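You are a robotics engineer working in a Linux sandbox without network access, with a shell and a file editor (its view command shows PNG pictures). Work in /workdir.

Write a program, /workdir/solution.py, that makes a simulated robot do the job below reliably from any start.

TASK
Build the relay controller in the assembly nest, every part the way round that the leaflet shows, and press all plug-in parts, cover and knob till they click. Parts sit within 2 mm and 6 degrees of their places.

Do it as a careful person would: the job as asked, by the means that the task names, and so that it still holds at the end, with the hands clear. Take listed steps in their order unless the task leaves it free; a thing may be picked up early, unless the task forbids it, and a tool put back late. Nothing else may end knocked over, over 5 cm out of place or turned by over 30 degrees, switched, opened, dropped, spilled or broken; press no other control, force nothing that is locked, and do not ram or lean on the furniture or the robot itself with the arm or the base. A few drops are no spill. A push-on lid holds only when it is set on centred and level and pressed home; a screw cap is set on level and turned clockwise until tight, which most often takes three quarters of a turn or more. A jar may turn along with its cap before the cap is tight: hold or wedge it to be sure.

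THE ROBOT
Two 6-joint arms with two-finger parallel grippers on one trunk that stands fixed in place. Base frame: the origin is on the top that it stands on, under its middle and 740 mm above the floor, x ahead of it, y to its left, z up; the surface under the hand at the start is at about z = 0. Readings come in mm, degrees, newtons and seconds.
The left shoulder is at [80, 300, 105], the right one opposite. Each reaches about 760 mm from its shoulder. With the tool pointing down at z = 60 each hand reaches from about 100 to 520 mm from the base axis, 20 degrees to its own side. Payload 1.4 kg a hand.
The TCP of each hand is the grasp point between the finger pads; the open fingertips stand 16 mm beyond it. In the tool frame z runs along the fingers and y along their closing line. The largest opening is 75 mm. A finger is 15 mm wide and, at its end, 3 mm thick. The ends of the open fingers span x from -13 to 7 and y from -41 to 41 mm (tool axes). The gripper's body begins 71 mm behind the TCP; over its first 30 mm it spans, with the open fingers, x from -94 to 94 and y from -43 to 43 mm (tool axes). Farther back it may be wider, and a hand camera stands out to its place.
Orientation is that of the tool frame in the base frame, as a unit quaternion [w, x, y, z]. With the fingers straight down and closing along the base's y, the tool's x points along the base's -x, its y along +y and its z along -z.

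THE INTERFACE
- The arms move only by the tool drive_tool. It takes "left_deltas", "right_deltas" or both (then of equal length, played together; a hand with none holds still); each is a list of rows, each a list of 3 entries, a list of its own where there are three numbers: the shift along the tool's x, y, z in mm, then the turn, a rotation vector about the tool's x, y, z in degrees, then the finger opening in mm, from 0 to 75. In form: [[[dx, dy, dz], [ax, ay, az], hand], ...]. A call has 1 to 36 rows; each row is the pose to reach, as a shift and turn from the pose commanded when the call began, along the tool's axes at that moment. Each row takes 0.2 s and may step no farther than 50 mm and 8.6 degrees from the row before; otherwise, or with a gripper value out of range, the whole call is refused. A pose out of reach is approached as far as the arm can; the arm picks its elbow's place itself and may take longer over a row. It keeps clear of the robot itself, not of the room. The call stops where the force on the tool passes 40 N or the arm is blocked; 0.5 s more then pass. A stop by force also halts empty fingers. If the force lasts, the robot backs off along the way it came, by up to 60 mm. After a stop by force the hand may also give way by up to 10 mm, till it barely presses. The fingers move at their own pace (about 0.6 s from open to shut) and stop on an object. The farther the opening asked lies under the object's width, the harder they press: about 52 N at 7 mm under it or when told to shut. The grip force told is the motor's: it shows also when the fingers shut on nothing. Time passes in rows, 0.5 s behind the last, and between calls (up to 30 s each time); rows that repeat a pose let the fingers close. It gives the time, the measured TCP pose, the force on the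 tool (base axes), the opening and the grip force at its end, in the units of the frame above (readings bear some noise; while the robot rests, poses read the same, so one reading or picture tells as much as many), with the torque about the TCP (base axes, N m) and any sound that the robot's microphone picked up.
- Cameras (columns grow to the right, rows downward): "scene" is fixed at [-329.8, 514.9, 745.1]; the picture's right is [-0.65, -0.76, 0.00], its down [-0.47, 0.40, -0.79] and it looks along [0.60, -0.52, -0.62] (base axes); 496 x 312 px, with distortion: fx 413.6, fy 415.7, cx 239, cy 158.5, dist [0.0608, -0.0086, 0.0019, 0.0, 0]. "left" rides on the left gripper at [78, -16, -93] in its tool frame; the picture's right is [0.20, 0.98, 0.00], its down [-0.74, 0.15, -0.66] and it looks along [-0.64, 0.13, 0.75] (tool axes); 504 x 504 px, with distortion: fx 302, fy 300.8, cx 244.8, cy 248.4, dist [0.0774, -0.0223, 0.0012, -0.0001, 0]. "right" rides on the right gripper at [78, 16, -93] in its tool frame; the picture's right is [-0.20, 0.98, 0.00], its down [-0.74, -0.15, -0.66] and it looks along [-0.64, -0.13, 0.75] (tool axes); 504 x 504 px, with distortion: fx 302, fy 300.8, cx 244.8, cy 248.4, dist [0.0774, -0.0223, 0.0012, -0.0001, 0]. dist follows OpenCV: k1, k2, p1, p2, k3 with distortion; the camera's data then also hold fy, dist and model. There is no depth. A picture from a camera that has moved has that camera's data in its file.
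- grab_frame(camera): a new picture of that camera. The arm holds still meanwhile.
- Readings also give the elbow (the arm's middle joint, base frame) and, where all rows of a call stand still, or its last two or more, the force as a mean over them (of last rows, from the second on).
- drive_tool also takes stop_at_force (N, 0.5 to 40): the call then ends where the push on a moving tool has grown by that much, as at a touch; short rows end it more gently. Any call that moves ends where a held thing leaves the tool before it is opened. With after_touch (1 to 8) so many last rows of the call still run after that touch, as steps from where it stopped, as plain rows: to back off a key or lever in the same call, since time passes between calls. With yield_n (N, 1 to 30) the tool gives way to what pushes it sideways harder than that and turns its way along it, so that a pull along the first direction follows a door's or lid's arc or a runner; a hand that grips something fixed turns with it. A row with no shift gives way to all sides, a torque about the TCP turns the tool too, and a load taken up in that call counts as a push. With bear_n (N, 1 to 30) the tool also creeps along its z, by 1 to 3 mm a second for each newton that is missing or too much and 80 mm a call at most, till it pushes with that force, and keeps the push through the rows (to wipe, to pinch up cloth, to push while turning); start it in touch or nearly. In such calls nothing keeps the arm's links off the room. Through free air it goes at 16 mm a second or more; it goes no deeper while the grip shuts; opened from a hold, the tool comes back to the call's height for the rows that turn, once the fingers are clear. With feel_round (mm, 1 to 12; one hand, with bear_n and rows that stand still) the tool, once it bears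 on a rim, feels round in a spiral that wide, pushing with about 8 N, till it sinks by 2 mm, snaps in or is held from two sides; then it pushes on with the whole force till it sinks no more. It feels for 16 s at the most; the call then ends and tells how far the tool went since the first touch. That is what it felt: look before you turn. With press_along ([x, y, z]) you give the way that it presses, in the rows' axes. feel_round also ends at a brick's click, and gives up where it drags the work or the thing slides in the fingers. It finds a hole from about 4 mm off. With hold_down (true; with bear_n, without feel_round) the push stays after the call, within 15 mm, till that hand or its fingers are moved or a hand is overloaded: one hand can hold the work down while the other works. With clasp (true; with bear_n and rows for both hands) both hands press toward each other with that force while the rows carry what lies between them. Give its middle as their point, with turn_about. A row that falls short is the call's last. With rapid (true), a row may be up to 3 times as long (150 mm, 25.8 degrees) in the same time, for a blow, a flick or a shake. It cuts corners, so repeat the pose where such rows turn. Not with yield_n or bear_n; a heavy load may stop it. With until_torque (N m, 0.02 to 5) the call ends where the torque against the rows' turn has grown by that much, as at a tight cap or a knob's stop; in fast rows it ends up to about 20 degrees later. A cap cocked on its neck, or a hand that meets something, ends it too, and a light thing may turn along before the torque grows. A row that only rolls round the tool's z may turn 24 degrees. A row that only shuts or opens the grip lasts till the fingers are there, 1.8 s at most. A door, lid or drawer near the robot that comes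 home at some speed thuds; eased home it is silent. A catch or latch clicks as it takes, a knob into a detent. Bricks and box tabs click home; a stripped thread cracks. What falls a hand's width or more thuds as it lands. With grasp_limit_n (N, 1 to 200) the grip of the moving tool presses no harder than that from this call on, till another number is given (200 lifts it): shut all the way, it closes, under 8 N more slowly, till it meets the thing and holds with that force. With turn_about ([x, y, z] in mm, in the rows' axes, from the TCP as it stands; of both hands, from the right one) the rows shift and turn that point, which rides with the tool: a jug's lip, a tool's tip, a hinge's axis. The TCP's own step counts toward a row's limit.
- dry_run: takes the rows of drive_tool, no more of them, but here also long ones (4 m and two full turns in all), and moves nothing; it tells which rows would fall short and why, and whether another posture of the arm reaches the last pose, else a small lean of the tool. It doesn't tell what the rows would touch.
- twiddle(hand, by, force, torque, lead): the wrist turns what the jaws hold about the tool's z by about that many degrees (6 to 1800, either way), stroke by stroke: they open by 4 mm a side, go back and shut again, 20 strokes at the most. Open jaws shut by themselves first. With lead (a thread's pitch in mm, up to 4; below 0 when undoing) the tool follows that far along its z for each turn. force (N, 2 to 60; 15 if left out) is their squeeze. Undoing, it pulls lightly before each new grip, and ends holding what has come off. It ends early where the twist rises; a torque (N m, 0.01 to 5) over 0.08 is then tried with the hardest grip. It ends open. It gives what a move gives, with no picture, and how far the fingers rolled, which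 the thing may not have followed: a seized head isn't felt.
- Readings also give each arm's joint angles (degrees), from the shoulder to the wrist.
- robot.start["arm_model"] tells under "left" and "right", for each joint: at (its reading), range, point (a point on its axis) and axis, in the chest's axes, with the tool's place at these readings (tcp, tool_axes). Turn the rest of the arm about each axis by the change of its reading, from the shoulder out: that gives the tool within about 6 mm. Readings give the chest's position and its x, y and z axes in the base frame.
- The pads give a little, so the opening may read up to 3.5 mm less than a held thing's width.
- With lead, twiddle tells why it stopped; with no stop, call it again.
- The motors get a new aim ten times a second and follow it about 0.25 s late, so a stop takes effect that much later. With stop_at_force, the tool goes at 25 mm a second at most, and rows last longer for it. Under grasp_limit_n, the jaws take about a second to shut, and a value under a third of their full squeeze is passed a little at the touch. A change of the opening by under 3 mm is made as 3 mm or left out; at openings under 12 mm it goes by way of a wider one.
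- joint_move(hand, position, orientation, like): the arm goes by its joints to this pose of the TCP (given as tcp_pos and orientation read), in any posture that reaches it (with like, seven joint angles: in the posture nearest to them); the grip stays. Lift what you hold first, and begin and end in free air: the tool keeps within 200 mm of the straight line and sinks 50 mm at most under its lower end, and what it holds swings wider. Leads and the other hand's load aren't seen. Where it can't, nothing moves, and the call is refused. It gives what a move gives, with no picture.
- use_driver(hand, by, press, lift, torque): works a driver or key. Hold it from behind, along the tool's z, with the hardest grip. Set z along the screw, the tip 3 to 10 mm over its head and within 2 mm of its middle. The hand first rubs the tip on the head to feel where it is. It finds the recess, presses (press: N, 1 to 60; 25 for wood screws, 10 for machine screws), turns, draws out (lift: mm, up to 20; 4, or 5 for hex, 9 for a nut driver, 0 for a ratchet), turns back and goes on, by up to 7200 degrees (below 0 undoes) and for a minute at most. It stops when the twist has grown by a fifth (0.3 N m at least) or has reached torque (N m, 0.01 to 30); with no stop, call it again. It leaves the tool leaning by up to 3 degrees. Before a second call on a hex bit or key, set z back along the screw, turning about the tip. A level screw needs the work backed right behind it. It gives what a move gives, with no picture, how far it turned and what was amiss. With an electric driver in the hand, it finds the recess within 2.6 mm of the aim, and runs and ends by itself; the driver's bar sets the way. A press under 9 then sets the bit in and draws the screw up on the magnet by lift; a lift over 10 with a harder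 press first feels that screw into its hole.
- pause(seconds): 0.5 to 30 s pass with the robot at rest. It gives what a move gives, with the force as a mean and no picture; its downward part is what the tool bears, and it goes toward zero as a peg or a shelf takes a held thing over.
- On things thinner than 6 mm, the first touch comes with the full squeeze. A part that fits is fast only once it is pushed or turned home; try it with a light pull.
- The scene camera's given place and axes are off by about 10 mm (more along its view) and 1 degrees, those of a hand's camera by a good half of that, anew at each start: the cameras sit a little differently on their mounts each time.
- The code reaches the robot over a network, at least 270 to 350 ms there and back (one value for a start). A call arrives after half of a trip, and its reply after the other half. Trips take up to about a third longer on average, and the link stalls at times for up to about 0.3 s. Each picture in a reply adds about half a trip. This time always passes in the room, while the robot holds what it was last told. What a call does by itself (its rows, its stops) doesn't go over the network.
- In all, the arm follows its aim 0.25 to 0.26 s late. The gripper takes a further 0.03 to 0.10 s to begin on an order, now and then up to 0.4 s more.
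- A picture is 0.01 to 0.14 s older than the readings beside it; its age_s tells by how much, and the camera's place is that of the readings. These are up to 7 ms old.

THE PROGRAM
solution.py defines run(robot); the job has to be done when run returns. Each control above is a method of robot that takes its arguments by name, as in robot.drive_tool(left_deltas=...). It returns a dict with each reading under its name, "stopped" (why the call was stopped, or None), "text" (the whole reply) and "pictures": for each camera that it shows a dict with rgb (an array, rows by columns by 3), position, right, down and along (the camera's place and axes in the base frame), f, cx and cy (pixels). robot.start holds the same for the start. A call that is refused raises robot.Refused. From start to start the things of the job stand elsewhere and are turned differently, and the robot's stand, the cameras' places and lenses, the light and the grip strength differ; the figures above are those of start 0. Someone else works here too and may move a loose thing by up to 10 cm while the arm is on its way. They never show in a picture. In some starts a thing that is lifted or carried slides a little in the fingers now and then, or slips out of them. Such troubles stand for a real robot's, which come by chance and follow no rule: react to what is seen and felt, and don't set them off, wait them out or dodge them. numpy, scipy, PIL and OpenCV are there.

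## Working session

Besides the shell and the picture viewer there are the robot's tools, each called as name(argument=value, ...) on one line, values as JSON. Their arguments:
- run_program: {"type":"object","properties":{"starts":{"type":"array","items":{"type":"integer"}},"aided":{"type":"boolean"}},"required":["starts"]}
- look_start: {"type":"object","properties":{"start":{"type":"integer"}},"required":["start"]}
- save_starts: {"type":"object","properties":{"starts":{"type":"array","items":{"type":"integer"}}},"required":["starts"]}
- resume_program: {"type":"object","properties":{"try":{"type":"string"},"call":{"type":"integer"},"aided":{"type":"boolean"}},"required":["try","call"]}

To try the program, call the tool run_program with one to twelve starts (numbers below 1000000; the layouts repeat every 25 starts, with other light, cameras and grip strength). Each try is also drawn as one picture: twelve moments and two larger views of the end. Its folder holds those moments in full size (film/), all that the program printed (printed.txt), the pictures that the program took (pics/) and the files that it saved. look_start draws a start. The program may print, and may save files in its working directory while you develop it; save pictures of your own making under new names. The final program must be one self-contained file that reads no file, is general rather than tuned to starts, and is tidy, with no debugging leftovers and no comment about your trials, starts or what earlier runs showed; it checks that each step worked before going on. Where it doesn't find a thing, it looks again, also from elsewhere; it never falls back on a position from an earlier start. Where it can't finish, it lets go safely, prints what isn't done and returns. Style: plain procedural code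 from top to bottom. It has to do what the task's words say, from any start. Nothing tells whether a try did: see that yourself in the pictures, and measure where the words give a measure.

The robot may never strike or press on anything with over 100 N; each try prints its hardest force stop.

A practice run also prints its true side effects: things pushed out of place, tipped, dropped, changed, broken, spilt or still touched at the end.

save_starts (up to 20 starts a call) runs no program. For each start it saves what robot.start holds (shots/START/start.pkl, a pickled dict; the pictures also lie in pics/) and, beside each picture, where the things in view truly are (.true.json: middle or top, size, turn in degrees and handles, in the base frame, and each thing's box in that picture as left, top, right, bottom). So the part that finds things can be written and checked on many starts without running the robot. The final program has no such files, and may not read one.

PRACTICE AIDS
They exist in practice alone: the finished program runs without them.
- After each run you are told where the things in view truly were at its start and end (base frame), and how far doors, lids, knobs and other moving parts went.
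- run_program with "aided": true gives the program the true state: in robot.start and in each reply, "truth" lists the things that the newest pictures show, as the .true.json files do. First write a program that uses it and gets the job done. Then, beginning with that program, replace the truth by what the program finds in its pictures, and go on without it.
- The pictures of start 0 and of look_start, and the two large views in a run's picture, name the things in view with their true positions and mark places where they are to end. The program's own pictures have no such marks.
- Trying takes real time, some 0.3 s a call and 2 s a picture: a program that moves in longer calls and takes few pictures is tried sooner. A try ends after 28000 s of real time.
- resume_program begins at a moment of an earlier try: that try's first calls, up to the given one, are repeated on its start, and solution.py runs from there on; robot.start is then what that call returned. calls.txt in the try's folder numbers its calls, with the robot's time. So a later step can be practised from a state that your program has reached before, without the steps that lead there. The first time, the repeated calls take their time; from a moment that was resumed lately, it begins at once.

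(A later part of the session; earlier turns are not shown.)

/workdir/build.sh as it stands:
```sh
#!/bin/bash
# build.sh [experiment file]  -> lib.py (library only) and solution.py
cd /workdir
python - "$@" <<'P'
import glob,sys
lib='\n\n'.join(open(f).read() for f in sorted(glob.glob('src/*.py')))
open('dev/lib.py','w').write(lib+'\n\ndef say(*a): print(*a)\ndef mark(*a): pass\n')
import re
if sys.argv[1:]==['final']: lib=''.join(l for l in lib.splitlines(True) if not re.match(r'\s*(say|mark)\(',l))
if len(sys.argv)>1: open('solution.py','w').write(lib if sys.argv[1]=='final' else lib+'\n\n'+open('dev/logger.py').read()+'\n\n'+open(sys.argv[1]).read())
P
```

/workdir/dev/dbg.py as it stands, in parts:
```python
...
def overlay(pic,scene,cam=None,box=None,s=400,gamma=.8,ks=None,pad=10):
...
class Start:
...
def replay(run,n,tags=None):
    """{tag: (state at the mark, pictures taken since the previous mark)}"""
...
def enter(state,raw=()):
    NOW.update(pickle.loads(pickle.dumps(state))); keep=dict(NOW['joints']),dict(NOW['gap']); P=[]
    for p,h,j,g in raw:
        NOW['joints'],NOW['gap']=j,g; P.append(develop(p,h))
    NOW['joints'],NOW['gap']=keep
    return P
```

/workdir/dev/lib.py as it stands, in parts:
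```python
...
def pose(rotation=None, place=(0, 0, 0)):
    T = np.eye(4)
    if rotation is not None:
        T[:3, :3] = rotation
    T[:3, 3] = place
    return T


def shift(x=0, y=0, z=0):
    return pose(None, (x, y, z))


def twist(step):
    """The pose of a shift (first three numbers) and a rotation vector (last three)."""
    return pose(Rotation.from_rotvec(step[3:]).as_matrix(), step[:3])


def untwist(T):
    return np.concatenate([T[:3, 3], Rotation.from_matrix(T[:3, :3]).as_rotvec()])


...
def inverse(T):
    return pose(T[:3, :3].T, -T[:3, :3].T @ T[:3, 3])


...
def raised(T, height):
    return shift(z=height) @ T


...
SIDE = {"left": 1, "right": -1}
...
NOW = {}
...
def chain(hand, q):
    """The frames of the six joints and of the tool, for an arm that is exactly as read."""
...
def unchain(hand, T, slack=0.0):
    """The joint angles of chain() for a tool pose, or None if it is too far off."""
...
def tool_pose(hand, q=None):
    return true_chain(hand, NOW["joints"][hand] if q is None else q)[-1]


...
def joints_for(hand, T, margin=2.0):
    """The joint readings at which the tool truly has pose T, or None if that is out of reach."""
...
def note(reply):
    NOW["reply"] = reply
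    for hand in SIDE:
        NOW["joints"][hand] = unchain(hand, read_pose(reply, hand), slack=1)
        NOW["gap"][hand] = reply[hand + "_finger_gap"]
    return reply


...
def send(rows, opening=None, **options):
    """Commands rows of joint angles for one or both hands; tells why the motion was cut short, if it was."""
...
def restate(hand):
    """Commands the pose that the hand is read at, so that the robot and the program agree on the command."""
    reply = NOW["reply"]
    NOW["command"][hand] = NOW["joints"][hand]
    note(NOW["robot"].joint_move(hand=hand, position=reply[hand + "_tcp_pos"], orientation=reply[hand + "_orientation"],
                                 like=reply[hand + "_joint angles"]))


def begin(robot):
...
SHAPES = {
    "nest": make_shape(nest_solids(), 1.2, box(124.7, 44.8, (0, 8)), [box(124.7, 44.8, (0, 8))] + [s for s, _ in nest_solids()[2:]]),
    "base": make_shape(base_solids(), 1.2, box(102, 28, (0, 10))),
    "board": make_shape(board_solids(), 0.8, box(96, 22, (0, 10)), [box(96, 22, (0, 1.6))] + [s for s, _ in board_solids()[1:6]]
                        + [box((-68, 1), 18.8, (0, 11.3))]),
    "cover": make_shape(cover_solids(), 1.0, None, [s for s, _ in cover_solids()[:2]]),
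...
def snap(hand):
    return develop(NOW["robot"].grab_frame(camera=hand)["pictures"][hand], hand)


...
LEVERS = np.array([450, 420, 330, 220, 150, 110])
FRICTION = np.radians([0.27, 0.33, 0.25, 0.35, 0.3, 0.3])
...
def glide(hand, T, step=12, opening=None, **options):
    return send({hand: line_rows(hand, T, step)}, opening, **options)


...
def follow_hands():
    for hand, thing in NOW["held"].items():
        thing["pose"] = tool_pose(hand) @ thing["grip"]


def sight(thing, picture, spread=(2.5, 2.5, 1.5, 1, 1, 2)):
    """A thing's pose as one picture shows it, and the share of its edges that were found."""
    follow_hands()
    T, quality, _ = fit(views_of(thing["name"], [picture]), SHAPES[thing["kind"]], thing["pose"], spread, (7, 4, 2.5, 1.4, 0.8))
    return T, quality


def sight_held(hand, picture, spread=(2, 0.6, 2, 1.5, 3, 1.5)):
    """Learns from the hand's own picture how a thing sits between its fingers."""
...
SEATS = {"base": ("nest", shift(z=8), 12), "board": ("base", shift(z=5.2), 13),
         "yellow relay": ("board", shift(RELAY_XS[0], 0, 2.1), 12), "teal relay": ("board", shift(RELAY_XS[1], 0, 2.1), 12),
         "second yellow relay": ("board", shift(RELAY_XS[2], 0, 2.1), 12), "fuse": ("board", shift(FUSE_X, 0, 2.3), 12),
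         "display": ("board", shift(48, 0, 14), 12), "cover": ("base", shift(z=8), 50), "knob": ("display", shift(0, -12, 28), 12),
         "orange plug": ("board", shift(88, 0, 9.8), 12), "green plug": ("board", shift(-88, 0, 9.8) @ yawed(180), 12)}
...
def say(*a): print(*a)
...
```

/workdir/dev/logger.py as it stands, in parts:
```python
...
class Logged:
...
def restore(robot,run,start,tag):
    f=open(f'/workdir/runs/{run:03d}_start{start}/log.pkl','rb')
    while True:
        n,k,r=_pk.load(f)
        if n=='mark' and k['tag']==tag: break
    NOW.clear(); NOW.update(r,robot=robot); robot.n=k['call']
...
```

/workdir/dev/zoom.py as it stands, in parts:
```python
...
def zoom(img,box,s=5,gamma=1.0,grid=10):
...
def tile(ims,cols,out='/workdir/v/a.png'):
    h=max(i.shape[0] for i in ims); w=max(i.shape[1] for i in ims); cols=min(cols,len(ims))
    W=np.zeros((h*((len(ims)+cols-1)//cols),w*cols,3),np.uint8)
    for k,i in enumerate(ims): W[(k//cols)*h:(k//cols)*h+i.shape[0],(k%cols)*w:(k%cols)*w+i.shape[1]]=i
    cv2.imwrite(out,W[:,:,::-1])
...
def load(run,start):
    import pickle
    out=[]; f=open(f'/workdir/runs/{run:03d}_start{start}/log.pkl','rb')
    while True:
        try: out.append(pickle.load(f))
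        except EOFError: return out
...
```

```bash
cd /workdir; for s in 6 1 4 11; do echo == $s; cat runs/013_start$s/dbg.txt | cut -c1-220; done
```

```text
== 6
  20    25 ## survey real 44 cpu 10
  23    44 K 0 (0, 0, -8) None err [-0.14  1.78  1.17 -0.41  0.83 -0.2 ] moved [ 0.14  0.02  0.04 -0.    0.25  0.14] [ 0.3  -0.03  0.4 ] [2.6, 1.7, 6.7] [-0.08, 0.05, 0.05]
  24    46 K 0 (0, 0, -16) None err [-0.06  3.5   2.28 -0.71  1.83 -0.17] moved [ 0.06  0.1   0.14 -0.11  0.34  0.05] [-0.04 -0.86  1.26] [0.0, 1.9, 14.4] [-0.07, 0.04, 0.04]
  25    47 K 0 (0, 0, -25) None err [ 0.02  5.24  3.73 -1.3   3.02 -0.15] moved [-0.02  0.38  0.05  0.02  0.37 -0.03] [-0.08 -1.61  2.43] [1.7, 1.1, 23.2] [-0.05, -0.03, 0.05]
  26    49 K 0 (5, 0, -25) None err [-0.7   4.74  3.15 -3.5   5.   -0.21] moved [-0.14  0.62 -0.32  0.3   0.55  0.07] [-1.4  -2.04  2.31] [-2.8, 1.3, 20.6] [0.0, -0.19, 0.02]
  27    51 K 0 (-5, 0, -25) None err [ 0.58  5.3   4.6   0.17  1.03 -0.23] moved [0.26 0.59 0.14 0.47 0.2  0.  ] [ 3.4  -1.92  3.54] [4.5, 0.9, 22.7] [-0.11, -0.11, 0.0]
  28    53 K 0 (0, 5, -25) None err [ 0.65  4.99  3.1  -2.83  0.56  0.46] moved [ 0.21  0.42 -0.07  0.04  0.12  0.19] [0.91 0.37 2.12] [2.6, -1.3, 21.4] [-0.14, -0.11, 0.05]
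  29    55 K 0 (0, -5, -25) None err [-0.71  5.37  4.28 -0.06  5.59 -0.96] moved [-0.15  0.46  0.25  0.3   0.5  -0.06] [ 0.9  -4.1   3.43] [0.5, 2.8, 22.0] [-0.01, -0.06, 0.07]
  30    56 K 0 (0, 0, -25) None err [-0.03  4.95  4.11 -1.65  3.23 -0.2 ] moved [ 0.03  0.67 -0.32  0.37  0.15  0.02] [ 0.36 -0.72  2.37] [-0.1, 0.0, 22.0] [-0.01, -0.19, 0.0]
  31    58 K 0 (0, 0, -10) None err [ 0.04  1.98  1.72 -0.77  1.32 -0.14] moved [-0.04  0.27 -0.21  0.26  0.03  0.06] [-0.02 -0.43  0.58] [0.3, 0.3, 8.1] [-0.02, -0.08, 0.03]
  32    60 K 0 (0, 0, 0) None err [ 0.16  0.02  0.07 -0.2   0.24  0.04] moved [-0.16 -0.02 -0.07  0.2  -0.24 -0.04] [ 0.08 -0.38 -0.62] [-2.0, -1.3, -0.4] [-0.04, -0.06, -0.06]
  36    69 K 25 (0, 0, -8) None err [ 0.03  1.87  1.51  0.8  -0.71 -0.16] moved [-0.03 -0.05  0.12  0.02  0.09  0.09] [ 0.26 -0.82  0.16] [-0.4, 0.1, 8.9] [-0.03, 0.03, -0.01]
  37    71 K 25 (0, 0, -16) None err [-0.05  3.59  2.95  1.83 -1.22 -0.11] moved [ 0.05  0.03  0.32 -0.17 -0.02 -0.04] [ 1.63 -0.82  0.97] [-1.4, -1.0, 17.0] [-0.1, 0.07, -0.05]
  38    73 K 25 (0, 0, -25) None err [-0.16  5.17  4.19  3.05 -1.96 -0.17] moved [ 0.16  0.49  0.92 -0.46  0.02 -0.05] [ 5.82 -3.08  4.53] [-2.9, -1.5, 23.6] [-0.07, -0.06, -0.09]
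  39    75 K 25 (5, 0, -25) None err [-0.95  5.14  3.72  1.37  0.04 -0.05] moved [ 0.11  0.29  0.54 -0.4   0.54 -0.15] [ 1.96 -2.41  3.03] [-6.1, -0.2, 22.9] [-0.09, -0.03, -0.04]
  40    76 K 25 (-5, 0, -25) None err [ 0.31  5.33  4.98  4.37 -4.41 -0.06] moved [ 0.53  0.55  0.98 -0.16 -0.05 -0.19] [ 8.75 -3.04  4.18] [0.7, -1.7, 25.4] [-0.11, -0.03, -0.02]
  41    78 K 25 (0, 5, -25) None err [ 0.26  4.91  3.8   1.08 -4.58  0.78] moved [ 0.61  0.5   0.37 -0.29  0.19 -0.16] [4.69 0.36 2.49] [-1.4, -3.7, 22.4] [-0.1, -0.12, -0.07]
  42    80 K 25 (0, -5, -25) None err [-1.05  5.47  4.85  4.62 -0.08 -0.66] moved [ 0.18  0.44  1.2  -0.23  0.59 -0.4 ] [ 6.64 -6.46  5.17] [-5.1, 0.9, 25.5] [0.0, -0.12, -0.05]
  43    82 K 25 (0, 0, -25) None err [-0.25  5.12  4.38  3.11 -2.13  0.04] moved [ 0.25  0.54  0.73 -0.52  0.19 -0.26] [ 4.76 -2.21  4.3 ] [-3.0, -2.0, 23.3] [-0.02, -0.06, 0.0]
  44    84 K 25 (0, 0, -10) None err [-0.22  2.5   1.47  1.61 -1.17  0.27] moved [ 0.22 -0.24  0.57 -0.58  0.4  -0.36] [ 0.79 -0.77  0.58] [-0.7, -0.8, 10.8] [-0.04, 0.01, -0.01]
  45    86 K 25 (0, 0, 0) None err [ 0.01  0.28 -0.09 -0.03 -0.16  0.06] moved [-0.01 -0.28  0.09  0.03  0.16 -0.06] [-0.67 -0.53 -0.93] [-0.5, 0.1, 0.5] [-0.05, -0.03, -0.03]
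== 1
  20    27 ## survey real 47 cpu 10
  22    39    base 1 left q 0.87 lead 79 [178.2  96.3   0.7] [0. 0. 1.]
  22    39 carry base left cost 15 direct
  22    39 ## plan base real 56 cpu 11
  25    51    hover q 0.86 [-1.2 -0.5 -2.  -0.1 -0.4  0. ]
  28    56    closed None [ 0.1 -0.7  0.7  0.2  0.3 -0. ] 55.4 56
  30    57    held q 0.81 [-0.3  0.   0.1 -0.1 -0.4  0.1]
  30    57 ## held base real 73 cpu 11
  32    66    held q 0.79 [-0.  -0.   0.1  0.2  0.   0. ]
  32    66    line up q 0.89 [-2.4 -1.6 -1.9  0.1  0.7  0.1]
  34    69    held q 0.81 [ 0. -0. -0.  0. -0.  0.]
  34    69    line up q 0.89 [-0.5 -1.9 -2.4 -0.4  0.3  0.1]
  36    72    held q 0.79 [-0. -0.  0. -0. -0.  0.]
  36    72    line up q 0.89 [-1.4 -1.7 -2.  -0.5  0.3 -0.1]
  38    75    held q 0.80 [ 0.  0.  0. -0.  0. -0.]
  38    75    line up q 0.89 [-2.5 -2.  -2.4 -0.4  0.6  0.1]
  40    78    held q 0.83 [-0. -0. -0. -0. -0.  0.]
  40    78    line up q 0.89 [-2.4 -2.  -1.8 -0.5  0.4  0. ]
  40    78 ## lined base real 102 cpu 11
  41    81 down 3 None [ 1.42  1.3  -1.54 -0.02  0.01  0.28] [1.0, 1.7, 1.9] 
  42    82 down -2 None [-0.41  0.32 -0.58  0.06  0.11  0.12] [-0.4, -2.3, 5.3] 
  43    83 down -6 None [ 0.63  0.71 -0.44  0.14  0.02  0.12] [-1.3, 0.9, 8.3] 
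  47    87 ## built base real 114 cpu 12
  49    91    board 1 left q 0.70 lead 498 [405.1 320.8  -0.9] [ 0.01 -0.    1.  ]
  49    91 carry board left cost 4 direct
  49    91 ## plan board real 118 cpu 12
  52   101    hover q 0.82 [-0.4  0.5  0.4 -0.1  0.3  0.1]
  55   106    closed None [-0.7 -0.5 -0.8 -0.2 -0.2  0.1] 27.8 27.4
  57   108    held q 0.84 [-1.6 -0.  -2.3 -0.4 -0.1  0.2]
  57   108 ## held board real 136 cpu 12
  59   114    held q 0.76 [ 0.1 -0.1 -0.5  0.4  0.4  0. ]
  59   114    line up q 0.89 [-0.1 -0.5 -2.9 -0.4  0.4  0.1]
  59   114 ## lined board real 145 cpu 12
  60   116 down 3 None [ 0.21  0.25 -2.27  0.1  -0.04 -0.05] [0.3, -1.5, 1.3] 
  61   117 down -2 None [-0.15  0.17 -0.97  0.02  0.04 -0.05] [1.1, -1.8, 4.7] 
  62   118 down -6 None [ 0.15  0.47 -0.57  0.02  0.04 -0.05] [0.9, -3.0, 9.3] 
  66   122 ## built board real 158 cpu 12
  68   126    yellow relay 1 left q 0.84 lead 16 [442.2  21.9   5.6] [ 1. -0.  0.]
  70   133    yellow relay 2 left q 0.84 lead 138 [443.3  23.4   6.2] [ 1.    0.   -0.01]
  70   133 carry yellow relay right cost 25 handover
  70   133 ## plan yellow relay real 168 cpu 14
  73   143    hover q 0.85 [-1.9 -4.   0.4 -0.2 -0.7 -0.1]
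  75   147    hover q 0.85 [-0.7 -0.  -0.8 -0.1  0.  -0.4]
  78   152    closed None [-0.8  0.8 -1.2 -0.1 -0.2 -0.4] 28.1 29.0
  80   154    held q 0.84 [-1.4 -0.3 -0.5 -0.1 -0.1 -0.1]
  83   166    hover q 0.68 [-1.8 -1.8 -1.7  0.5  0.1 -0.6]
  86   171    closed None [ 1.1 -0.4  1.8 -0.  -0.1  0.2] 28.1 29.0
  89   174    held q 0.64 [-0.7  0.1  2.   0.1 -0.9 -0.2]
  89   174 ## held yellow relay real 211 cpu 14
  92   183    held q 0.85 [ 0.6 -0.1 -0.8 -0.   2.1 -0.6]
  92   183    line up q 0.66 [-1.8 -0.7 -1.2 -0.2  2.1  0.5]
  94   186    held q 0.86 [ 0.1 -0.1 -0.1 -0.4  0.3 -0.1]
  94   186    line up q 0.67 [-0.3  0.3 -0.7 -0.   0.3  0.1]
  94   186 ## lined yellow relay real 228 cpu 15
  95   188 down 3 None [-1.74  0.07 -4.51 -0.07  0.12 -0.21] [-0.7, 0.5, 3.1] 
  96   190 down -2 None [-1.62  0.27 -3.56 -0.08 -0.04 -0.21] [0.5, 0.2, 8.6] 
  97   191 down -6 None [-1.51  0.46 -3.37 -0.23 -0.04 -0.17] [0.5, 1.0, 12.1] 
 101   195 ## built yellow relay real 242 cpu 15
== 4
  20    26 ## survey real 44 cpu 10
  22    38    base 1 left q 0.53 lead 332 [259.7 301.7   0.8] [-0.01  0.06  1.  ]
  22    38 carry base left cost 11 direct
  22    38 ## plan base real 55 cpu 10
  24    44    hover q 0.64 [ 0.4  0.7 -0.7 -2.8  0.5 -0.2]
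  27    49    closed None [ 0.7 -0.7  1.5 -0.1 -0.   0.2] 55.4 56
  29    51    held q 0.63 [-0.4 -0.2 -0.1 -0.5 -0.1 -0. ]
  29    51 ## held base real 69 cpu 10
  31    56    held q 0.61 [-0.   0.   0.1  0.1 -0.   0. ]
  31    56    line up q 0.88 [ 0.2 -3.4 -0.9 -0.3  0.1  0.1]
  33    59    held q 0.81 [ 0. -0. -0.  0. -0. -0.]
  33    59    line up q 0.89 [ 0.6 -0.9 -0.9 -0.4  0.1  0. ]
  35    62    held q 0.81 [-0.  0.  0. -0. -0.  0.]
  35    62    line up q 0.89 [ 0.4 -1.1 -1.5 -0.2 -0.   0. ]
  37    65    held q 0.81 [ 0. -0. -0.  0.  0. -0.]
  37    65    line up q 0.89 [ 0.3 -1.2 -2.  -0.1  0.  -0. ]
  39    68    held q 0.78 [-0.  0.  0.  0.  0.  0.]
  39    68    line up q 0.89 [ 0.6 -0.8 -1.5 -0.2  0.   0.1]
  39    68 ## lined base real 94 cpu 11
  40    70 down 3 None [-0.11  0.27 -1.73  0.12  0.   -0.22] [0.9, -0.4, 0.2] 
  41    71 down -2 None [ 0.87 -0.15 -0.91  0.06 -0.14  0.24] [-1.1, -0.1, 3.0] 
  42    72 down -6 None [ 0.8  -0.21 -0.82  0.37 -0.02 -0.11] [-0.9, -0.1, 5.7] 
  46    75 ## built base real 105 cpu 11
  48    80    board 1 left q 0.76 lead 2541 [653.  389.   -1.1] [-0.    0.01  1.  ]
  48    80 move board left cost 28 [262.83 279.53   0.  ]
  49    85 TROUBLE no clear way for the left arm
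== 11
  20    26 ## survey real 45 cpu 10
  22    38    base 1 left q 0.84 lead 12 [159.5  32.9   7.2] [-0.01  0.06  1.  ]
  24    43    base 2 left q 0.86 lead 71 [156.4  33.3   2.6] [ 0.01 -0.01  1.  ]
  24    43 carry base right cost 5 direct
  24    43 ## plan base real 61 cpu 12
  27    54    hover q 0.87 [-1.1  5.3  0.5 -0.1 -0.3 -0. ]
  29    57    hover q 0.87 [-0.   0.6 -0.1  0.   0.  -0. ]
  32    62    closed None [ 0.5  0.5 -0.8  0.  -0.3  0.2] 55.4 56
  34    64    held q 0.83 [ 0.6 -0.  -2.3  0.3 -0.2 -0.2]
  34    64 ## held base real 78 cpu 12
  36    69    held q 0.84 [ 0.   0.1 -0.  -0.2  0.  -0.1]
  36    69    line up q 0.89 [-0.8  0.7 -1.3 -0.3 -0.5  0. ]
  38    72    held q 0.82 [-0. -0.  0. -0.  0.  0.]
  38    72    line up q 0.89 [ 0.7  0.7 -1.3 -0.1 -0.2 -0. ]
  40    75    held q 0.83 [ 0.  0. -0. -0. -0. -0.]
  40    75    line up q 0.89 [ 0.1 -1.  -1.9 -0.2 -0.1  0.1]
  42    78    held q 0.84 [-0.  0.  0. -0.  0.  0.]
  42    78    line up q 0.89 [ 0.6  0.5 -1.6 -0.3 -0.  -0.1]
  44    81    held q 0.83 [ 0. -0. -0. -0. -0.  0.]
  44    81    line up q 0.89 [ 0.3 -1.  -1.4 -0.  -0.3 -0. ]
  44    81 ## lined base real 103 cpu 12
  45    83 down 3 None [ 0.02  0.28 -5.62  0.16  0.1  -0.07] [-0.5, -1.2, 3.0] 
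  46    84 down -2 None [ 0.77  0.35 -1.57 -0.16  0.08  0.1 ] [0.3, 1.0, 2.4] 
  47    86 down -6 None [ 0.61  0.73 -0.66  0.16  0.26 -0.07] [0.5, 1.7, 6.4] 
  51    88 ## built base real 114 cpu 12
  53    91    board 1 left q 0.81 lead 1973 [278.2 228.2  -1.2] [0.01 0.02 1.  ]
  53    91 carry board left cost 10 direct
  53    91 ## plan board real 117 cpu 13
  56   103    hover q 0.85 [ 1.   1.4  0.3 -0.2  0.  -0.1]
  59   108    closed None [ 0.5 -2.  -0.5  0.1 -0.1  0. ] 27.7 27.4
  61   110    held q 0.86 [-0.1  0.1 -0.5  0.2 -0.2  0.3]
  61   110 ## held board real 135 cpu 13
  63   116    held q 0.78 [ 0.1 -0.1 -0.4 -0.7  0.1 -0. ]
  63   116    line up q 0.89 [-0.7 -3.5 -1.3  0.5  0.6 -0.1]
  65   119    held q 0.80 [-0. -0.  0. -0. -0.  0.]
  65   119    line up q 0.88 [-0.4 -0.7 -3.8 -0.3  0.3  0.1]
  67   122    held q 0.79 [ 0.1  0.  -0.2  0.2  0.1 -0.1]
  67   122    line up q 0.88 [-1.3 -0.7 -4.6 -0.6  0.4 -0.1]
  69   125    held q 0.78 [-0.  -0.   0.1  0.  -0.1  0. ]
  69   125    line up q 0.88 [-0.6  0.2 -3.6 -0.3  0.3 -0. ]
  71   128    held q 0.79 [ 0.1 -0.  -0.3  0.5  0.2 -0.1]
  71   128    line up q 0.88 [-0.7 -0.7 -5.3 -0.6  0.6 -0. ]
  71   128 ## lined board real 163 cpu 14
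  72   130 down 3 None [-0.46 -0.56 -2.82 -0.01  0.13  0.05] [1.7, -2.1, 2.0] 
  73   131 down -2 None [ 0.63  0.62 -1.9  -0.16 -0.03  0.06] [1.2, -2.4, 3.1] 
  74   132 down -6 None [-0.15 -0.83 -1.24 -0.24  0.06  0.16] [1.3, -1.0, 6.2] 
  78   135 ## built board real 174 cpu 14
  81   143    yellow relay 1 right q 0.83 lead 56 [ 404.4 -369.6    4. ] [ 1.   -0.02 -0.01]
  83   148    yellow relay 2 right q 0.82 lead 188 [ 405.2 -368.9    4.6] [ 1.   -0.   -0.02]
  83   148 carry yellow relay right cost 13 handover
  83   148 ## plan yellow relay real 187 cpu 15
  85   154    hover q 0.80 [-0.6 -2.7  1.7  0.7 -0.7  1.3]
  88   159    closed None [ 0.7 -0.8 -1.5 -0.1  0.   0.4] 28.1 29.0
  90   161    held q 0.81 [-0.3 -0.6 -0.6 -0.1 -0.7  0.1]
  93   172    hover q 0.81 [-1.1  4.4  0.9 -0.6 -0.1  0.2]
  95   176    hover q 0.79 [-1.   0.9 -1.9  0.1 -0.1  0.1]
  98   180    closed None [-0.1 -0.1  0.6  0.2  0.   0. ] 28.1 29.0
 101   183    held q 0.74 [-0.7  0.3  1.7 -0.2 -0.6  0.3]
 101   183 ## held yellow relay real 222 cpu 15
 104   192    held q 0.83 [ 0.1 -0.  -0.8  0.5  2.5 -0.7]
 104   192    line up q 0.70 [-2.1 -2.  -0.3 -0.5  2.6  0.7]
 106   194    held q 0.84 [ 0.1 -0.  -0.1 -0.2  0.3 -0.1]
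 106   194    line up q 0.71 [-1.1 -1.4 -1.5 -0.2  0.5  0. ]
 108   198    held q 0.84 [ 0.   0.  -0.1  0.1  0.  -0.1]
 108   198    line up q 0.69 [-1.3 -0.  -2.  -0.2  0.2  0.2]
 110   200    held q 0.82 [-0.1  0.   0.2  0.1 -0.1  0.1]
 110   200    line up q 0.75 [ 0.  -1.1  0.3 -0.4 -0.  -0.1]
 112   204    held q 0.84 [ 0.1 -0.  -0.1 -0.   0.1 -0. ]
 112   204    line up q 0.71 [ 0.3 -1.  -2.  -0.1  0.3 -0.1]
 112   204 ## lined yellow relay real 258 cpu 16
 113   205 down 3 None [-1.75  0.87 -4.99 -0.13 -0.14  0.07] [1.0, -2.8, 1.3] 
 114   206 down -2 None [-2.42 -0.67 -2.83 -0.21 -0.22  0.16] [-0.5, 0.7, 4.2] 
 115   208 down -6 None [-1.55  1.09 -2.66 -0.31 -0.13 -0.07] [1.1, -3.2, 8.0] 
 119   212 ## built yellow relay real 271 cpu 16
```

View /workdir/runs/013_start11/film.png

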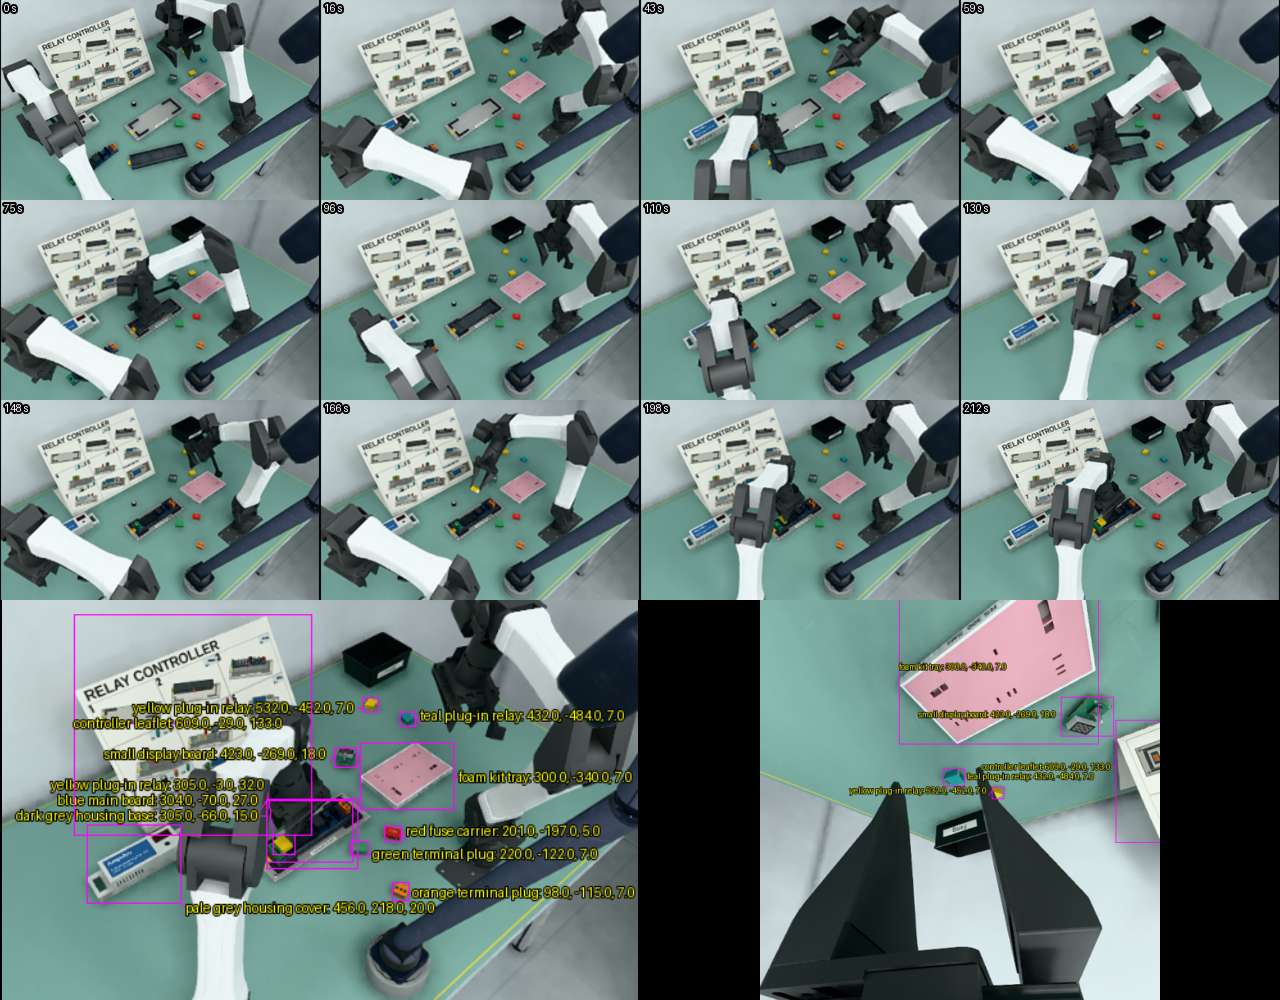

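```bash
cd /workdir; cat > /tmp/a.py <<'P'
import sys; sys.path.insert(0,'/workdir/dev')
from dbg import *
ims=[]
for n in (1,11):
    R=replay(13,n)
    st,raw=R['lined yellow relay']; P=enter(st,raw); follow_hands()
    th=NOW['things']; sc=[(SHAPES[th[k]['kind']],th[k]['pose']) for k in ('yellow relay','board')]
    box=(150,170,330,350)
    ims.append(overlay(P[-1],sc,box=box,s=420))
    st,raw=R['built yellow relay']; P=enter(st,raw)
    ims+= [zoom(p['rgb'],box,420/180,.7,0) for p in P]
tile(ims,3)
P
python /tmp/a.py
```

```text
(no output)
```

View /workdir/v/a.png

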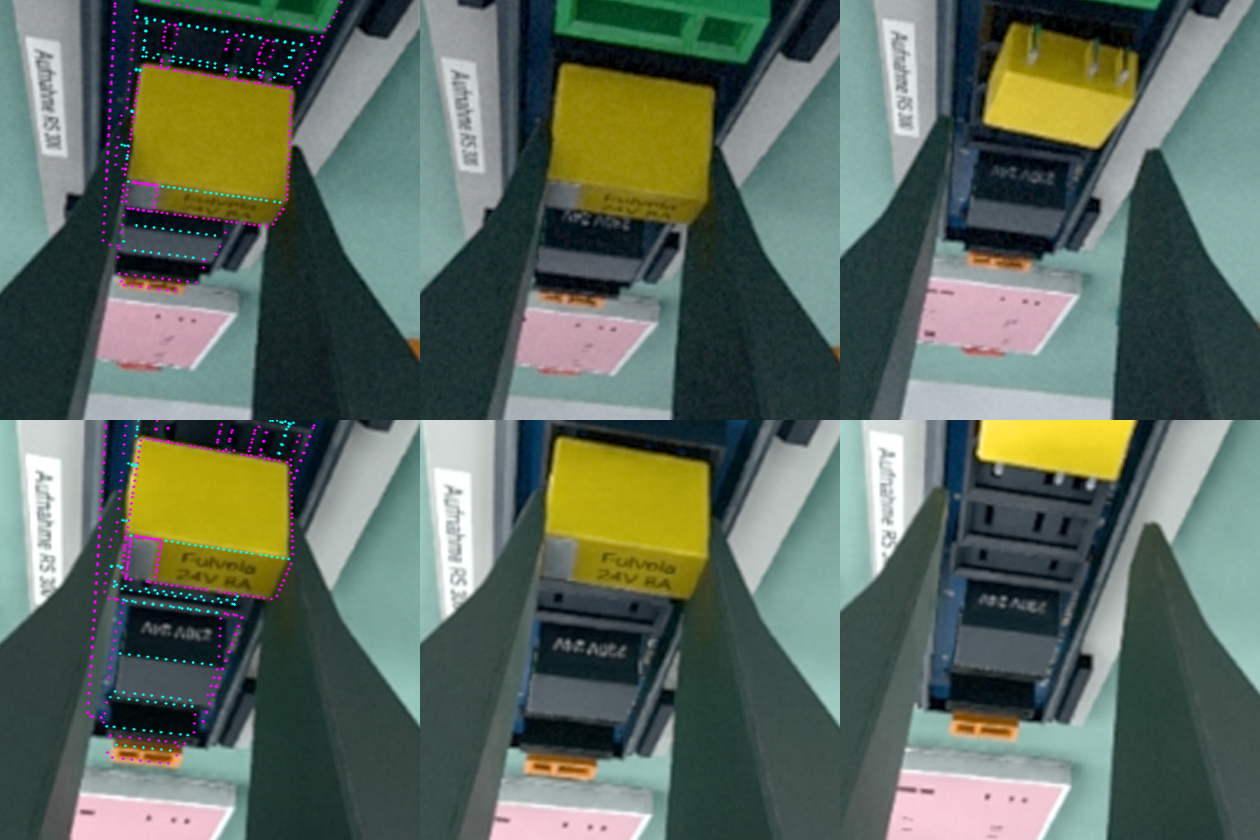

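```bash
cd /workdir; cat > dev/cmds.py <<'P'
from dbg import *
def commands(run,n):
    """yields (call, hand, [commanded joint rows], joints before, joints after, reply, args)"""
    L=load(run,n); begin(Start(L)); cmd={h:chain(h,NOW['joints'][h])[-1] for h in SIDE}; c=0
    for name,k,r in L[1:]:
        if name=='mark' or not isinstance(r,dict): continue
        c+=1; before=dict(NOW['joints'])
        if name=='joint_move':
            note(r); w,x,y,z=k['orientation']; cmd[k['hand']]=pose(Rotation.from_quat([x,y,z,w]).as_matrix(),k['position'])
        if name=='drive_tool':
            note(r)
            for h in SIDE:
                if h+'_deltas' in k:
                    Ts=[cmd[h]@twist(np.r_[d[0],np.radians(d[1])]) for d in k[h+'_deltas']]; cmd[h]=Ts[-1]
                    yield c,h,np.array([unchain(h,T,1) for T in Ts]),before[h],NOW['joints'][h],r,k
P
cat > /tmp/k.py <<'P'
import sys; sys.path.insert(0,'/workdir/dev')
from cmds import *
for n in (1,11):
    for c,h,rows,a,q,r,k in commands(13,n):
        if c<21: continue
        sh=len(rows)>=8 and np.allclose(rows[-2]-rows[-1],0.4*np.radians([0.3,0.35,-0.35,0.4,0.35,0.35]),atol=1e-4)
        if len(rows)>1: print(n,c,h[0],'S' if sh else ' ','err',np.degrees(rows[-1]-q),'moved',np.degrees(q-a).round(1), r[h+'_finger_gap'])
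P
python /tmp/k.py | grep S | head -60
```

```text
1 24 l S err [-0.04 -0.04 -0.12  0.13  0.11 -0.  ] moved [ 59.8  33.2 -35.9   4.5  35.1 -64.6] 68.7
1 31 l S err [-0.05 -0.09 -0.29  0.05 -0.25 -0.25] moved [-43.8 -12.1  15.6  -2.7   0.8 123. ] 55.4
1 33 l S err [ 0.02 -0.21 -0.27 -0.1  -0.08 -0.17] moved [-0.1  0.5 -0.2  0.1 -0.6 -0.1] 55.4
1 35 l S err [ 0.02 -0.26 -0.17 -0.1  -0.1   0.13] moved [-0.1  0.  -0.1  0.1 -0.  -0.3] 55.4
1 37 l S err [ 0.12 -0.12 -0.32 -0.11 -0.36  0.06] moved [-0.  -0.1  0.1 -0.   0.3  0.1] 55.4
1 39 l S err [ 0.15 -0.12 -0.2  -0.3  -0.3   0.09] moved [-0.1  0.1 -0.1  0.1 -0.1 -0.1] 55.4
1 58 l S err [ 0.05 -0.24 -0.46  0.82  0.32 -0.02] moved [36.8 -9.5 12.2 -3.  -1.2 13.8] 27.8
1 72 r S err [ 0.01 -0.36  0.64 -0.5   0.09  0.13] moved [ 64.1  74.5 -51.9 -16.   -0.9  -7.1] 42.3
1 74 r S err [ 0.01  0.15 -0.41  0.21  0.04 -0.21] moved [-0.5 -0.5  1.1 -1.3 -0.4 -0.4] 42.3
1 81 r S err [-0.08 -0.01 -0.09  0.02 -0.15 -0.25] moved [-24.9 -44.1  55.   -0.3 -49.3  75.7] 28.1
1 82 l S err [-0.06  0.16 -0.41  0.39 -0.23  0.01] moved [ 93.   20.5  -3.  -51.9  16.5 -11.2] 38.6
1 91 l S err [ 0.1   0.09 -0.25  0.01  0.08  0.14] moved [-48.1  -2.9  18.8  29.9 -37.6 -57.4] 28.1
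1 93 l S err [ 0.02 -0.26  0.07 -0.05  0.06  0.23] moved [-1.3 -0.1  0.3 -0.1 -2.2 -1.9] 28.1
11 26 r S err [ 0.1   0.17 -0.33  0.04 -0.05  0.13] moved [ 77.3  57.3 -28.6 -16.5  44.  -81. ] 68.6
11 28 r S err [ 0.06  0.12 -0.16  0.14 -0.01  0.05] moved [ 0.7 -0.   0.1 -0.4 -0.1  0.7] 68.6
11 35 r S err [-0.04 -0.61  0.28 -0.01 -0.03 -0.07] moved [-23.9  -4.7   8.9  -3.6   0.2 -48.3] 55.4
11 37 r S err [ 0.   -0.3   0.03  0.01 -0.05  0.06] moved [-0.1 -0.6  0.8 -0.6 -0.1 -0.1] 55.4
11 39 r S err [ 0.01 -0.21 -0.11  0.07  0.09  0.06] moved [ 0.1 -0.1  0.2 -0.1 -0.1  0.1] 55.4
11 41 r S err [-0.05 -0.19 -0.15  0.2   0.07  0.01] moved [-0.  -0.  -0.  -0.1  0.   0. ] 55.4
11 43 r S err [ 0.02 -0.11 -0.23  0.13 -0.05 -0.09] moved [ 0.2 -0.2  0.2 -0.   0.2  0.2] 55.4
11 55 l S err [-0.01 -0.03 -0.02 -0.03  0.1   0.06] moved [  25.4   15.3   -7.3    2.8   -0.1 -108.8] 40.2
11 62 l S err [-0.05 -0.11 -0.33  0.06  0.1   0.14] moved [ 35.1  47.3 -63.3  11.4   2.9  30.9] 27.7
11 64 l S err [-0.04 -0.43 -0.1   0.17  0.12 -0.05] moved [-0.6  0.9 -1.   0.3 -1.  -0.4] 27.7
11 66 l S err [-0.   -0.26 -0.64  0.37  0.13  0.11] moved [-0.  -0.1  0.4 -0.2 -0.  -0.2] 27.7
11 68 l S err [ 0.15 -0.54  0.05  0.04  0.02  0.05] moved [-0.  -0.  -0.2 -0.1  0.3  0.1] 27.7
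11 70 l S err [-0.05 -0.4  -0.64  0.61 -0.02 -0.05] moved [ 0.1 -0.1  0.6 -0.5  0.1  0.1] 27.7
11 84 r S err [-0.22 -0.22  0.31 -0.35 -0.04 -0.11] moved [  6.4  34.  -40.6  41.6  10.1  16.1] 42.5
11 91 r S err [-0.22  0.29 -0.36  0.19 -0.25 -0.27] moved [ 31.2 -28.4  16.5  -2.4 -39.6  67.6] 28.1
11 92 l S err [-0.08 -0.33  0.03  0.16 -0.14 -0.1 ] moved [ 96.    8.6  25.2 -85.8  23.8 -16.8] 38.6
11 94 l S err [-0.02 -0.32 -0.    0.1   0.13  0.06] moved [-0.5  0.3 -0.2 -0.4 -0.1 -0.6] 38.6
11 103 l S err [-0.06  0.12 -0.27  0.11 -0.18 -0.07] moved [-14.9  37.6 -44.   68.4 -28.9 -17. ] 28.1
11 105 l S err [ 0.04 -0.07 -0.19 -0.08  0.    0.09] moved [-0.7 -1.9  3.  -3.  -1.4 -1.2] 28.1
11 107 l S err [ 0.04 -0.1  -0.31  0.18  0.02 -0.07] moved [-0.2 -0.1  0.3 -0.4 -0.2 -0.1] 28.1
11 109 l S err [-0.06 -0.08  0.18 -0.32  0.2  -0.14] moved [ 0.2 -0.1 -0.4  0.4 -0.2  0. ] 28.1
11 111 l S err [-0.12 -0.15 -0.1   0.11 -0.05 -0.08] moved [ 0.2  0.1  0.3 -0.5  0.4  0.1] 28.1
```

```bash
cd /workdir; cat > exp/feel.py <<'P'
import os
def run(robot):
    n=int(os.getcwd().split('start')[-1])
    robot=Logged(robot); restore(robot,13,n,'lined yellow relay'); note(robot.start)
    hand=next(iter(NOW['held'])); thing=NOW['held'][hand]; board=NOW['things']['board']
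    def look():
        p=snap(hand); sight_held(hand,p,(1,.5,1.5,1,3,1)); T,q=sight(board,p,(2.5, 2.5, 1.5, 0.5, 0.5, 0.7))
        say('off',q,untwist(inverse(T@SEATS['yellow relay'][1])@thing['pose'])*[1,1,1,57,57,57]); return T
    T=look(); tool=T@SEATS['yellow relay'][1]@inverse(thing['grip'])
    glide(hand,raised(tool,7),4); look()
    down=inverse(tool_pose(hand))[:3,:3]@[0,0,-1]
    st=send({hand:[NOW['command'][hand]]*3},bear_n=25,feel_round=3,press_along=down.tolist())
    say(st,NOW['reply']['text'],list(NOW['reply'])); look()
    restate(hand); say(NOW['reply']['text'][:300]); look()
P
./build.sh exp/feel.py; sed -n 92,97p runs/013_start1/calls.txt | cut -c1-150
```

```text
92 183.7 s grab_frame
93 186.4 s drive_tool
94 186.8 s grab_frame
95 188.5 s drive_tool
96 189.7 s drive_tool
97 191.2 s drive_tool
```

resume_program(try="013_start1", call=94)

```text
start 1: the program ran to its end; ended at 207 s after 7 calls; force stops 0; side effects: rc relay is still touched; picture: runs/014_start1/film.png
truly, at the start (base frame, mm): dark grey housing base middle [185.0, 88.0, 7.0], turned 103.0 degrees; blue main board middle [415.0, 311.0, 13.0], turned -67.0 degrees; yellow plug-in relay middle [436.0, 4.0, 7.0], turned 46.0 degrees; teal plug-in relay middle [407.0, -114.0, 7.0], turned 126.0 degrees; yellow plug-in relay middle [173.0, -144.0, 7.0], turned 173.0 degrees; red fuse carrier middle [317.0, -268.0, 5.0], turned -72.0 degrees; orange terminal plug middle [491.0, -123.0, 7.0], turned 33.0 degrees; small display board middle [469.0, -204.0, 18.0], turned -98.0 degrees; pale grey housing cover middle [207.0, 366.0, 20.0], turned -95.0 degrees; black knob middle [400.0, 55.0, 8.0], turned -98.0 degrees; foam kit tray middle [300.0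, -140.0, 7.0], turned -90.0 degrees; controller leaflet middle [618.0, 150.0, 133.0], turned -89.0 degrees; finished goods bin middle [635.0, -370.0, 30.0], turned -90.0 degrees
truly, at the end (base frame, mm): dark grey housing base middle [304.0, 134.0, 15.0], turned -90.0 degrees; blue main board middle [304.0, 130.0, 28.0], turned -90.0 degrees; yellow plug-in relay middle [304.0, 189.0, 32.0], turned -90.0 degrees; yellow plug-in relay middle [173.0, -144.0, 7.0], turned 173.0 degrees; red fuse carrier middle [317.0, -268.0, 5.0], turned -72.0 degrees; orange terminal plug middle [491.0, -123.0, 7.0], turned 33.0 degrees; small display board middle [469.0, -204.0, 18.0], turned -98.0 degrees; pale grey housing cover middle [207.0, 366.0, 20.0], turned -95.0 degrees; black knob middle [428.0, 100.0, 8.0], turned -98.0 degrees; controller leaflet middle [618.0, 150.0, 133.0], turned -89.0 degrees; foam kit tray middle [300.0, -140.0, 7.0], turned -90.0 degrees
```

```bash
cd /workdir; cat runs/014_start1/dbg.txt; cat runs/014_start1/printed.txt
```

```text
  95   187    held q 0.86 [ 0.  -0.  -0.  -0.1 -0.  -0.1]
  95   187 off 0.6656546679310491 [-0.48  0.11 10.97  0.2   0.26  0.31]
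  97   189    held q 0.84 [ 0.1 -0.  -0.1 -0.   0.1 -0.1]
  97   189 off 0.6821581976509147 [ 0.27 -0.25  6.44 -0.14  0.17 -0.15]
  98   204 stopped in row 3 (left hand): it sank and bears again, or is held from two sides; the commanded pose is now the measured one t: 204.2
left_tcp_pos: [304.6, 191.7, 52.6]
left_orientation: [0.169, 0.68, 0.693, -0.169]
left_contact_force: [1.3, 0.4, 0.4]
left_mean force: [-1.92, 2.2, 11.44]
left_ft_torque: [0.03, 0.08, -0.01]
left_finger_gap: 28.1
left_grip_force: 37.2
left_joint angles: [16.0, -3.7, 0.0, 124.7, 50.5, 63.7, -70.9]
left_elbow: [62.9, 299.1, 368.1]
right_tcp_pos: [212.8, -370.8, 198.4]
right_orientation: [0.17, 0.214, 0.961, -0.035]
right_contact_force: [0.3, 0.0, 0.5]
right_mean force: [0.15, -0.07, 0.16]
right_ft_torque: [0.01, 0.02, 0.03]
right_finger_gap: 41.2
right_grip_force: 0.0
right_joint angles: [-25.1, -27.9, 0.0, 108.1, 79.8, 89.8, 0.1]
right_elbow: [-34.0, -256.0, 338.0]
left joints allow a turn about the tool's z of: [40.0, -200.0]
the left tool went since the first touch: [-0.9, -1.7, -4.8]
chest position: [0.0, -0.1, 105.0]
chest axes: [[1.0, 0.0, 0.0], [0.0, 1.0, 0.0], [0.0, 0.0, 1.0]]
heard: snap
stopped in row 3 (left hand): it sank and bears again, or is held from two sides; the commanded pose is now the measured one ['stopped', 'text', 't', 'left_tcp_pos', 'left_orientation', 'left_contact_force', 'left_mean force', 'left_ft_torque', 'left_finger_gap', 'left_grip_force', 'left_joint angles', 'left_elbow', 'right_tcp_pos', 'right_orientation', 'right_contact_force', 'right_mean force', 'right_ft_torque', 'right_finger_gap', 'right_grip_force', 'right_joint angles', 'right_elbow', "left joints allow a turn about the tool's z of", 'the left tool went since the first touch', 'chest position', 'chest axes',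 'heard', 'stopped in row 3 (left hand)', 'pictures']
  99   204    held q 0.69 [ 0.3  0.  -0.3  0.1  0.2 -0.2]
  99   204 off 0.7345118016899022 [ 0.92 -0.01 -0.12 -0.71 -1.18  0.98]
 100   206 t: 205.8
left_tcp_pos: [304.5, 191.4, 52.6]
left_orientation: [0.168, 0.681, 0.693, -0.168]
left_contact_force: [0.1, 0.3, -0.2]
left_ft_torque: [-0.02, -0.01, -0.01]
left_finger_gap: 28.1
left_grip_force: 36.8
left_joint angles: [16.1, -3.7, 0.0, 124.7, 50.5, 63.7, -70.9]
left_elbow: [62.9, 299.1, 
 101   206    held q 0.67 [ 0.1 -0.  -0.1  0.   0.  -0. ]
 101   206 off 0.7504916448729705 [ 0.9   0.   -0.2  -0.7  -0.91  0.93]
```

```bash
cd /workdir; cat > exp/fine.py <<'P'
import os
def run(robot):
    n=int(os.getcwd().split('start')[-1])
    robot=Logged(robot); restore(robot,13,n,'lined yellow relay'); note(robot.start)
    hand=next(iter(NOW['held'])); T0=raised(tool_pose(hand),15); rg=np.random.default_rng(1)
    glide(hand,T0)
    # ramps
    for s in (1,-1):
        for k in range(10):
            a=NOW['joints'][hand]; send({hand:[NOW['command'][hand]+s*np.radians(.15)*np.array([1,-1,1,1,1,1])]})
            say('ramp',s,'moved',np.degrees(NOW['joints'][hand]-a),'lead',np.degrees(NOW['command'][hand]-NOW['joints'][hand]))
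    for t in range(14):
        T=shift(*rg.normal(0,2,3))@T0; goal=joints_for(hand,T); out=[]
        for k in range(4):
            q=NOW['joints'][hand]; err=goal-q; lead=NOW['command'][hand]-q; s=np.sign(err)*(np.abs(err*LEVERS)>0.12)
            lead=np.where(s==0,lead,s*np.maximum(s*lead,0.7*FRICTION))
            send({hand:[q+lead+err*(s!=0)]})
            out.append(untwist(inverse(T)@tool_pose(hand))[:3])
            say('   ',np.degrees(goal-NOW['joints'][hand]),np.degrees(NOW['command'][hand]-NOW['joints'][hand]))
        say('A',*out)
P
./build.sh exp/fine.py
```

```text
(no output)
```

resume_program(try="013_start1", call=94)

```text
start 1: the program ran to its end; ended at 272 s after 77 calls; force stops 0; side effects: rc relay is still touched; picture: runs/015_start1/film.png
truly, at the start (base frame, mm): dark grey housing base middle [185.0, 88.0, 7.0], turned 103.0 degrees; blue main board middle [415.0, 311.0, 13.0], turned -67.0 degrees; yellow plug-in relay middle [436.0, 4.0, 7.0], turned 46.0 degrees; teal plug-in relay middle [407.0, -114.0, 7.0], turned 126.0 degrees; yellow plug-in relay middle [173.0, -144.0, 7.0], turned 173.0 degrees; red fuse carrier middle [317.0, -268.0, 5.0], turned -72.0 degrees; orange terminal plug middle [491.0, -123.0, 7.0], turned 33.0 degrees; small display board middle [469.0, -204.0, 18.0], turned -98.0 degrees; pale grey housing cover middle [207.0, 366.0, 20.0], turned -95.0 degrees; black knob middle [400.0, 55.0, 8.0], turned -98.0 degrees; foam kit tray middle [300.0, -140.0, 7.0], turned -90.0 degrees; controller leaflet middle [618.0, 150.0, 133.0], turned -89.0 degrees; finished goods bin middle [635.0, -370.0, 30.0], turned -90.0 degrees
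truly, at the end (base frame, mm): dark grey housing base middle [305.0, 135.0, 15.0], turned -90.0 degrees; blue main board middle [305.0, 131.0, 27.0], turned -90.0 degrees; yellow plug-in relay middle [305.0, 189.0, 57.0], turned -91.0 degrees; teal plug-in relay middle [407.0, -114.0, 7.0], turned 126.0 degrees; yellow plug-in relay middle [173.0, -144.0, 7.0], turned 173.0 degrees; red fuse carrier middle [317.0, -268.0, 5.0], turned -72.0 degrees; orange terminal plug middle [491.0, -123.0, 7.0], turned 33.0 degrees; small display board middle [469.0, -204.0, 18.0], turned -98.0 degrees; pale grey housing cover middle [207.0, 366.0, 20.0], turned -95.0 degrees; black knob middle [428.0, 100.0, 8.0], turned -98.0 degrees; controller leaflet middle [618.0, 150.0, 133.0], turned -89.0 degrees; foam kit tray middle [300.0, -140.0, 7.0], turned -90.0 degrees
```

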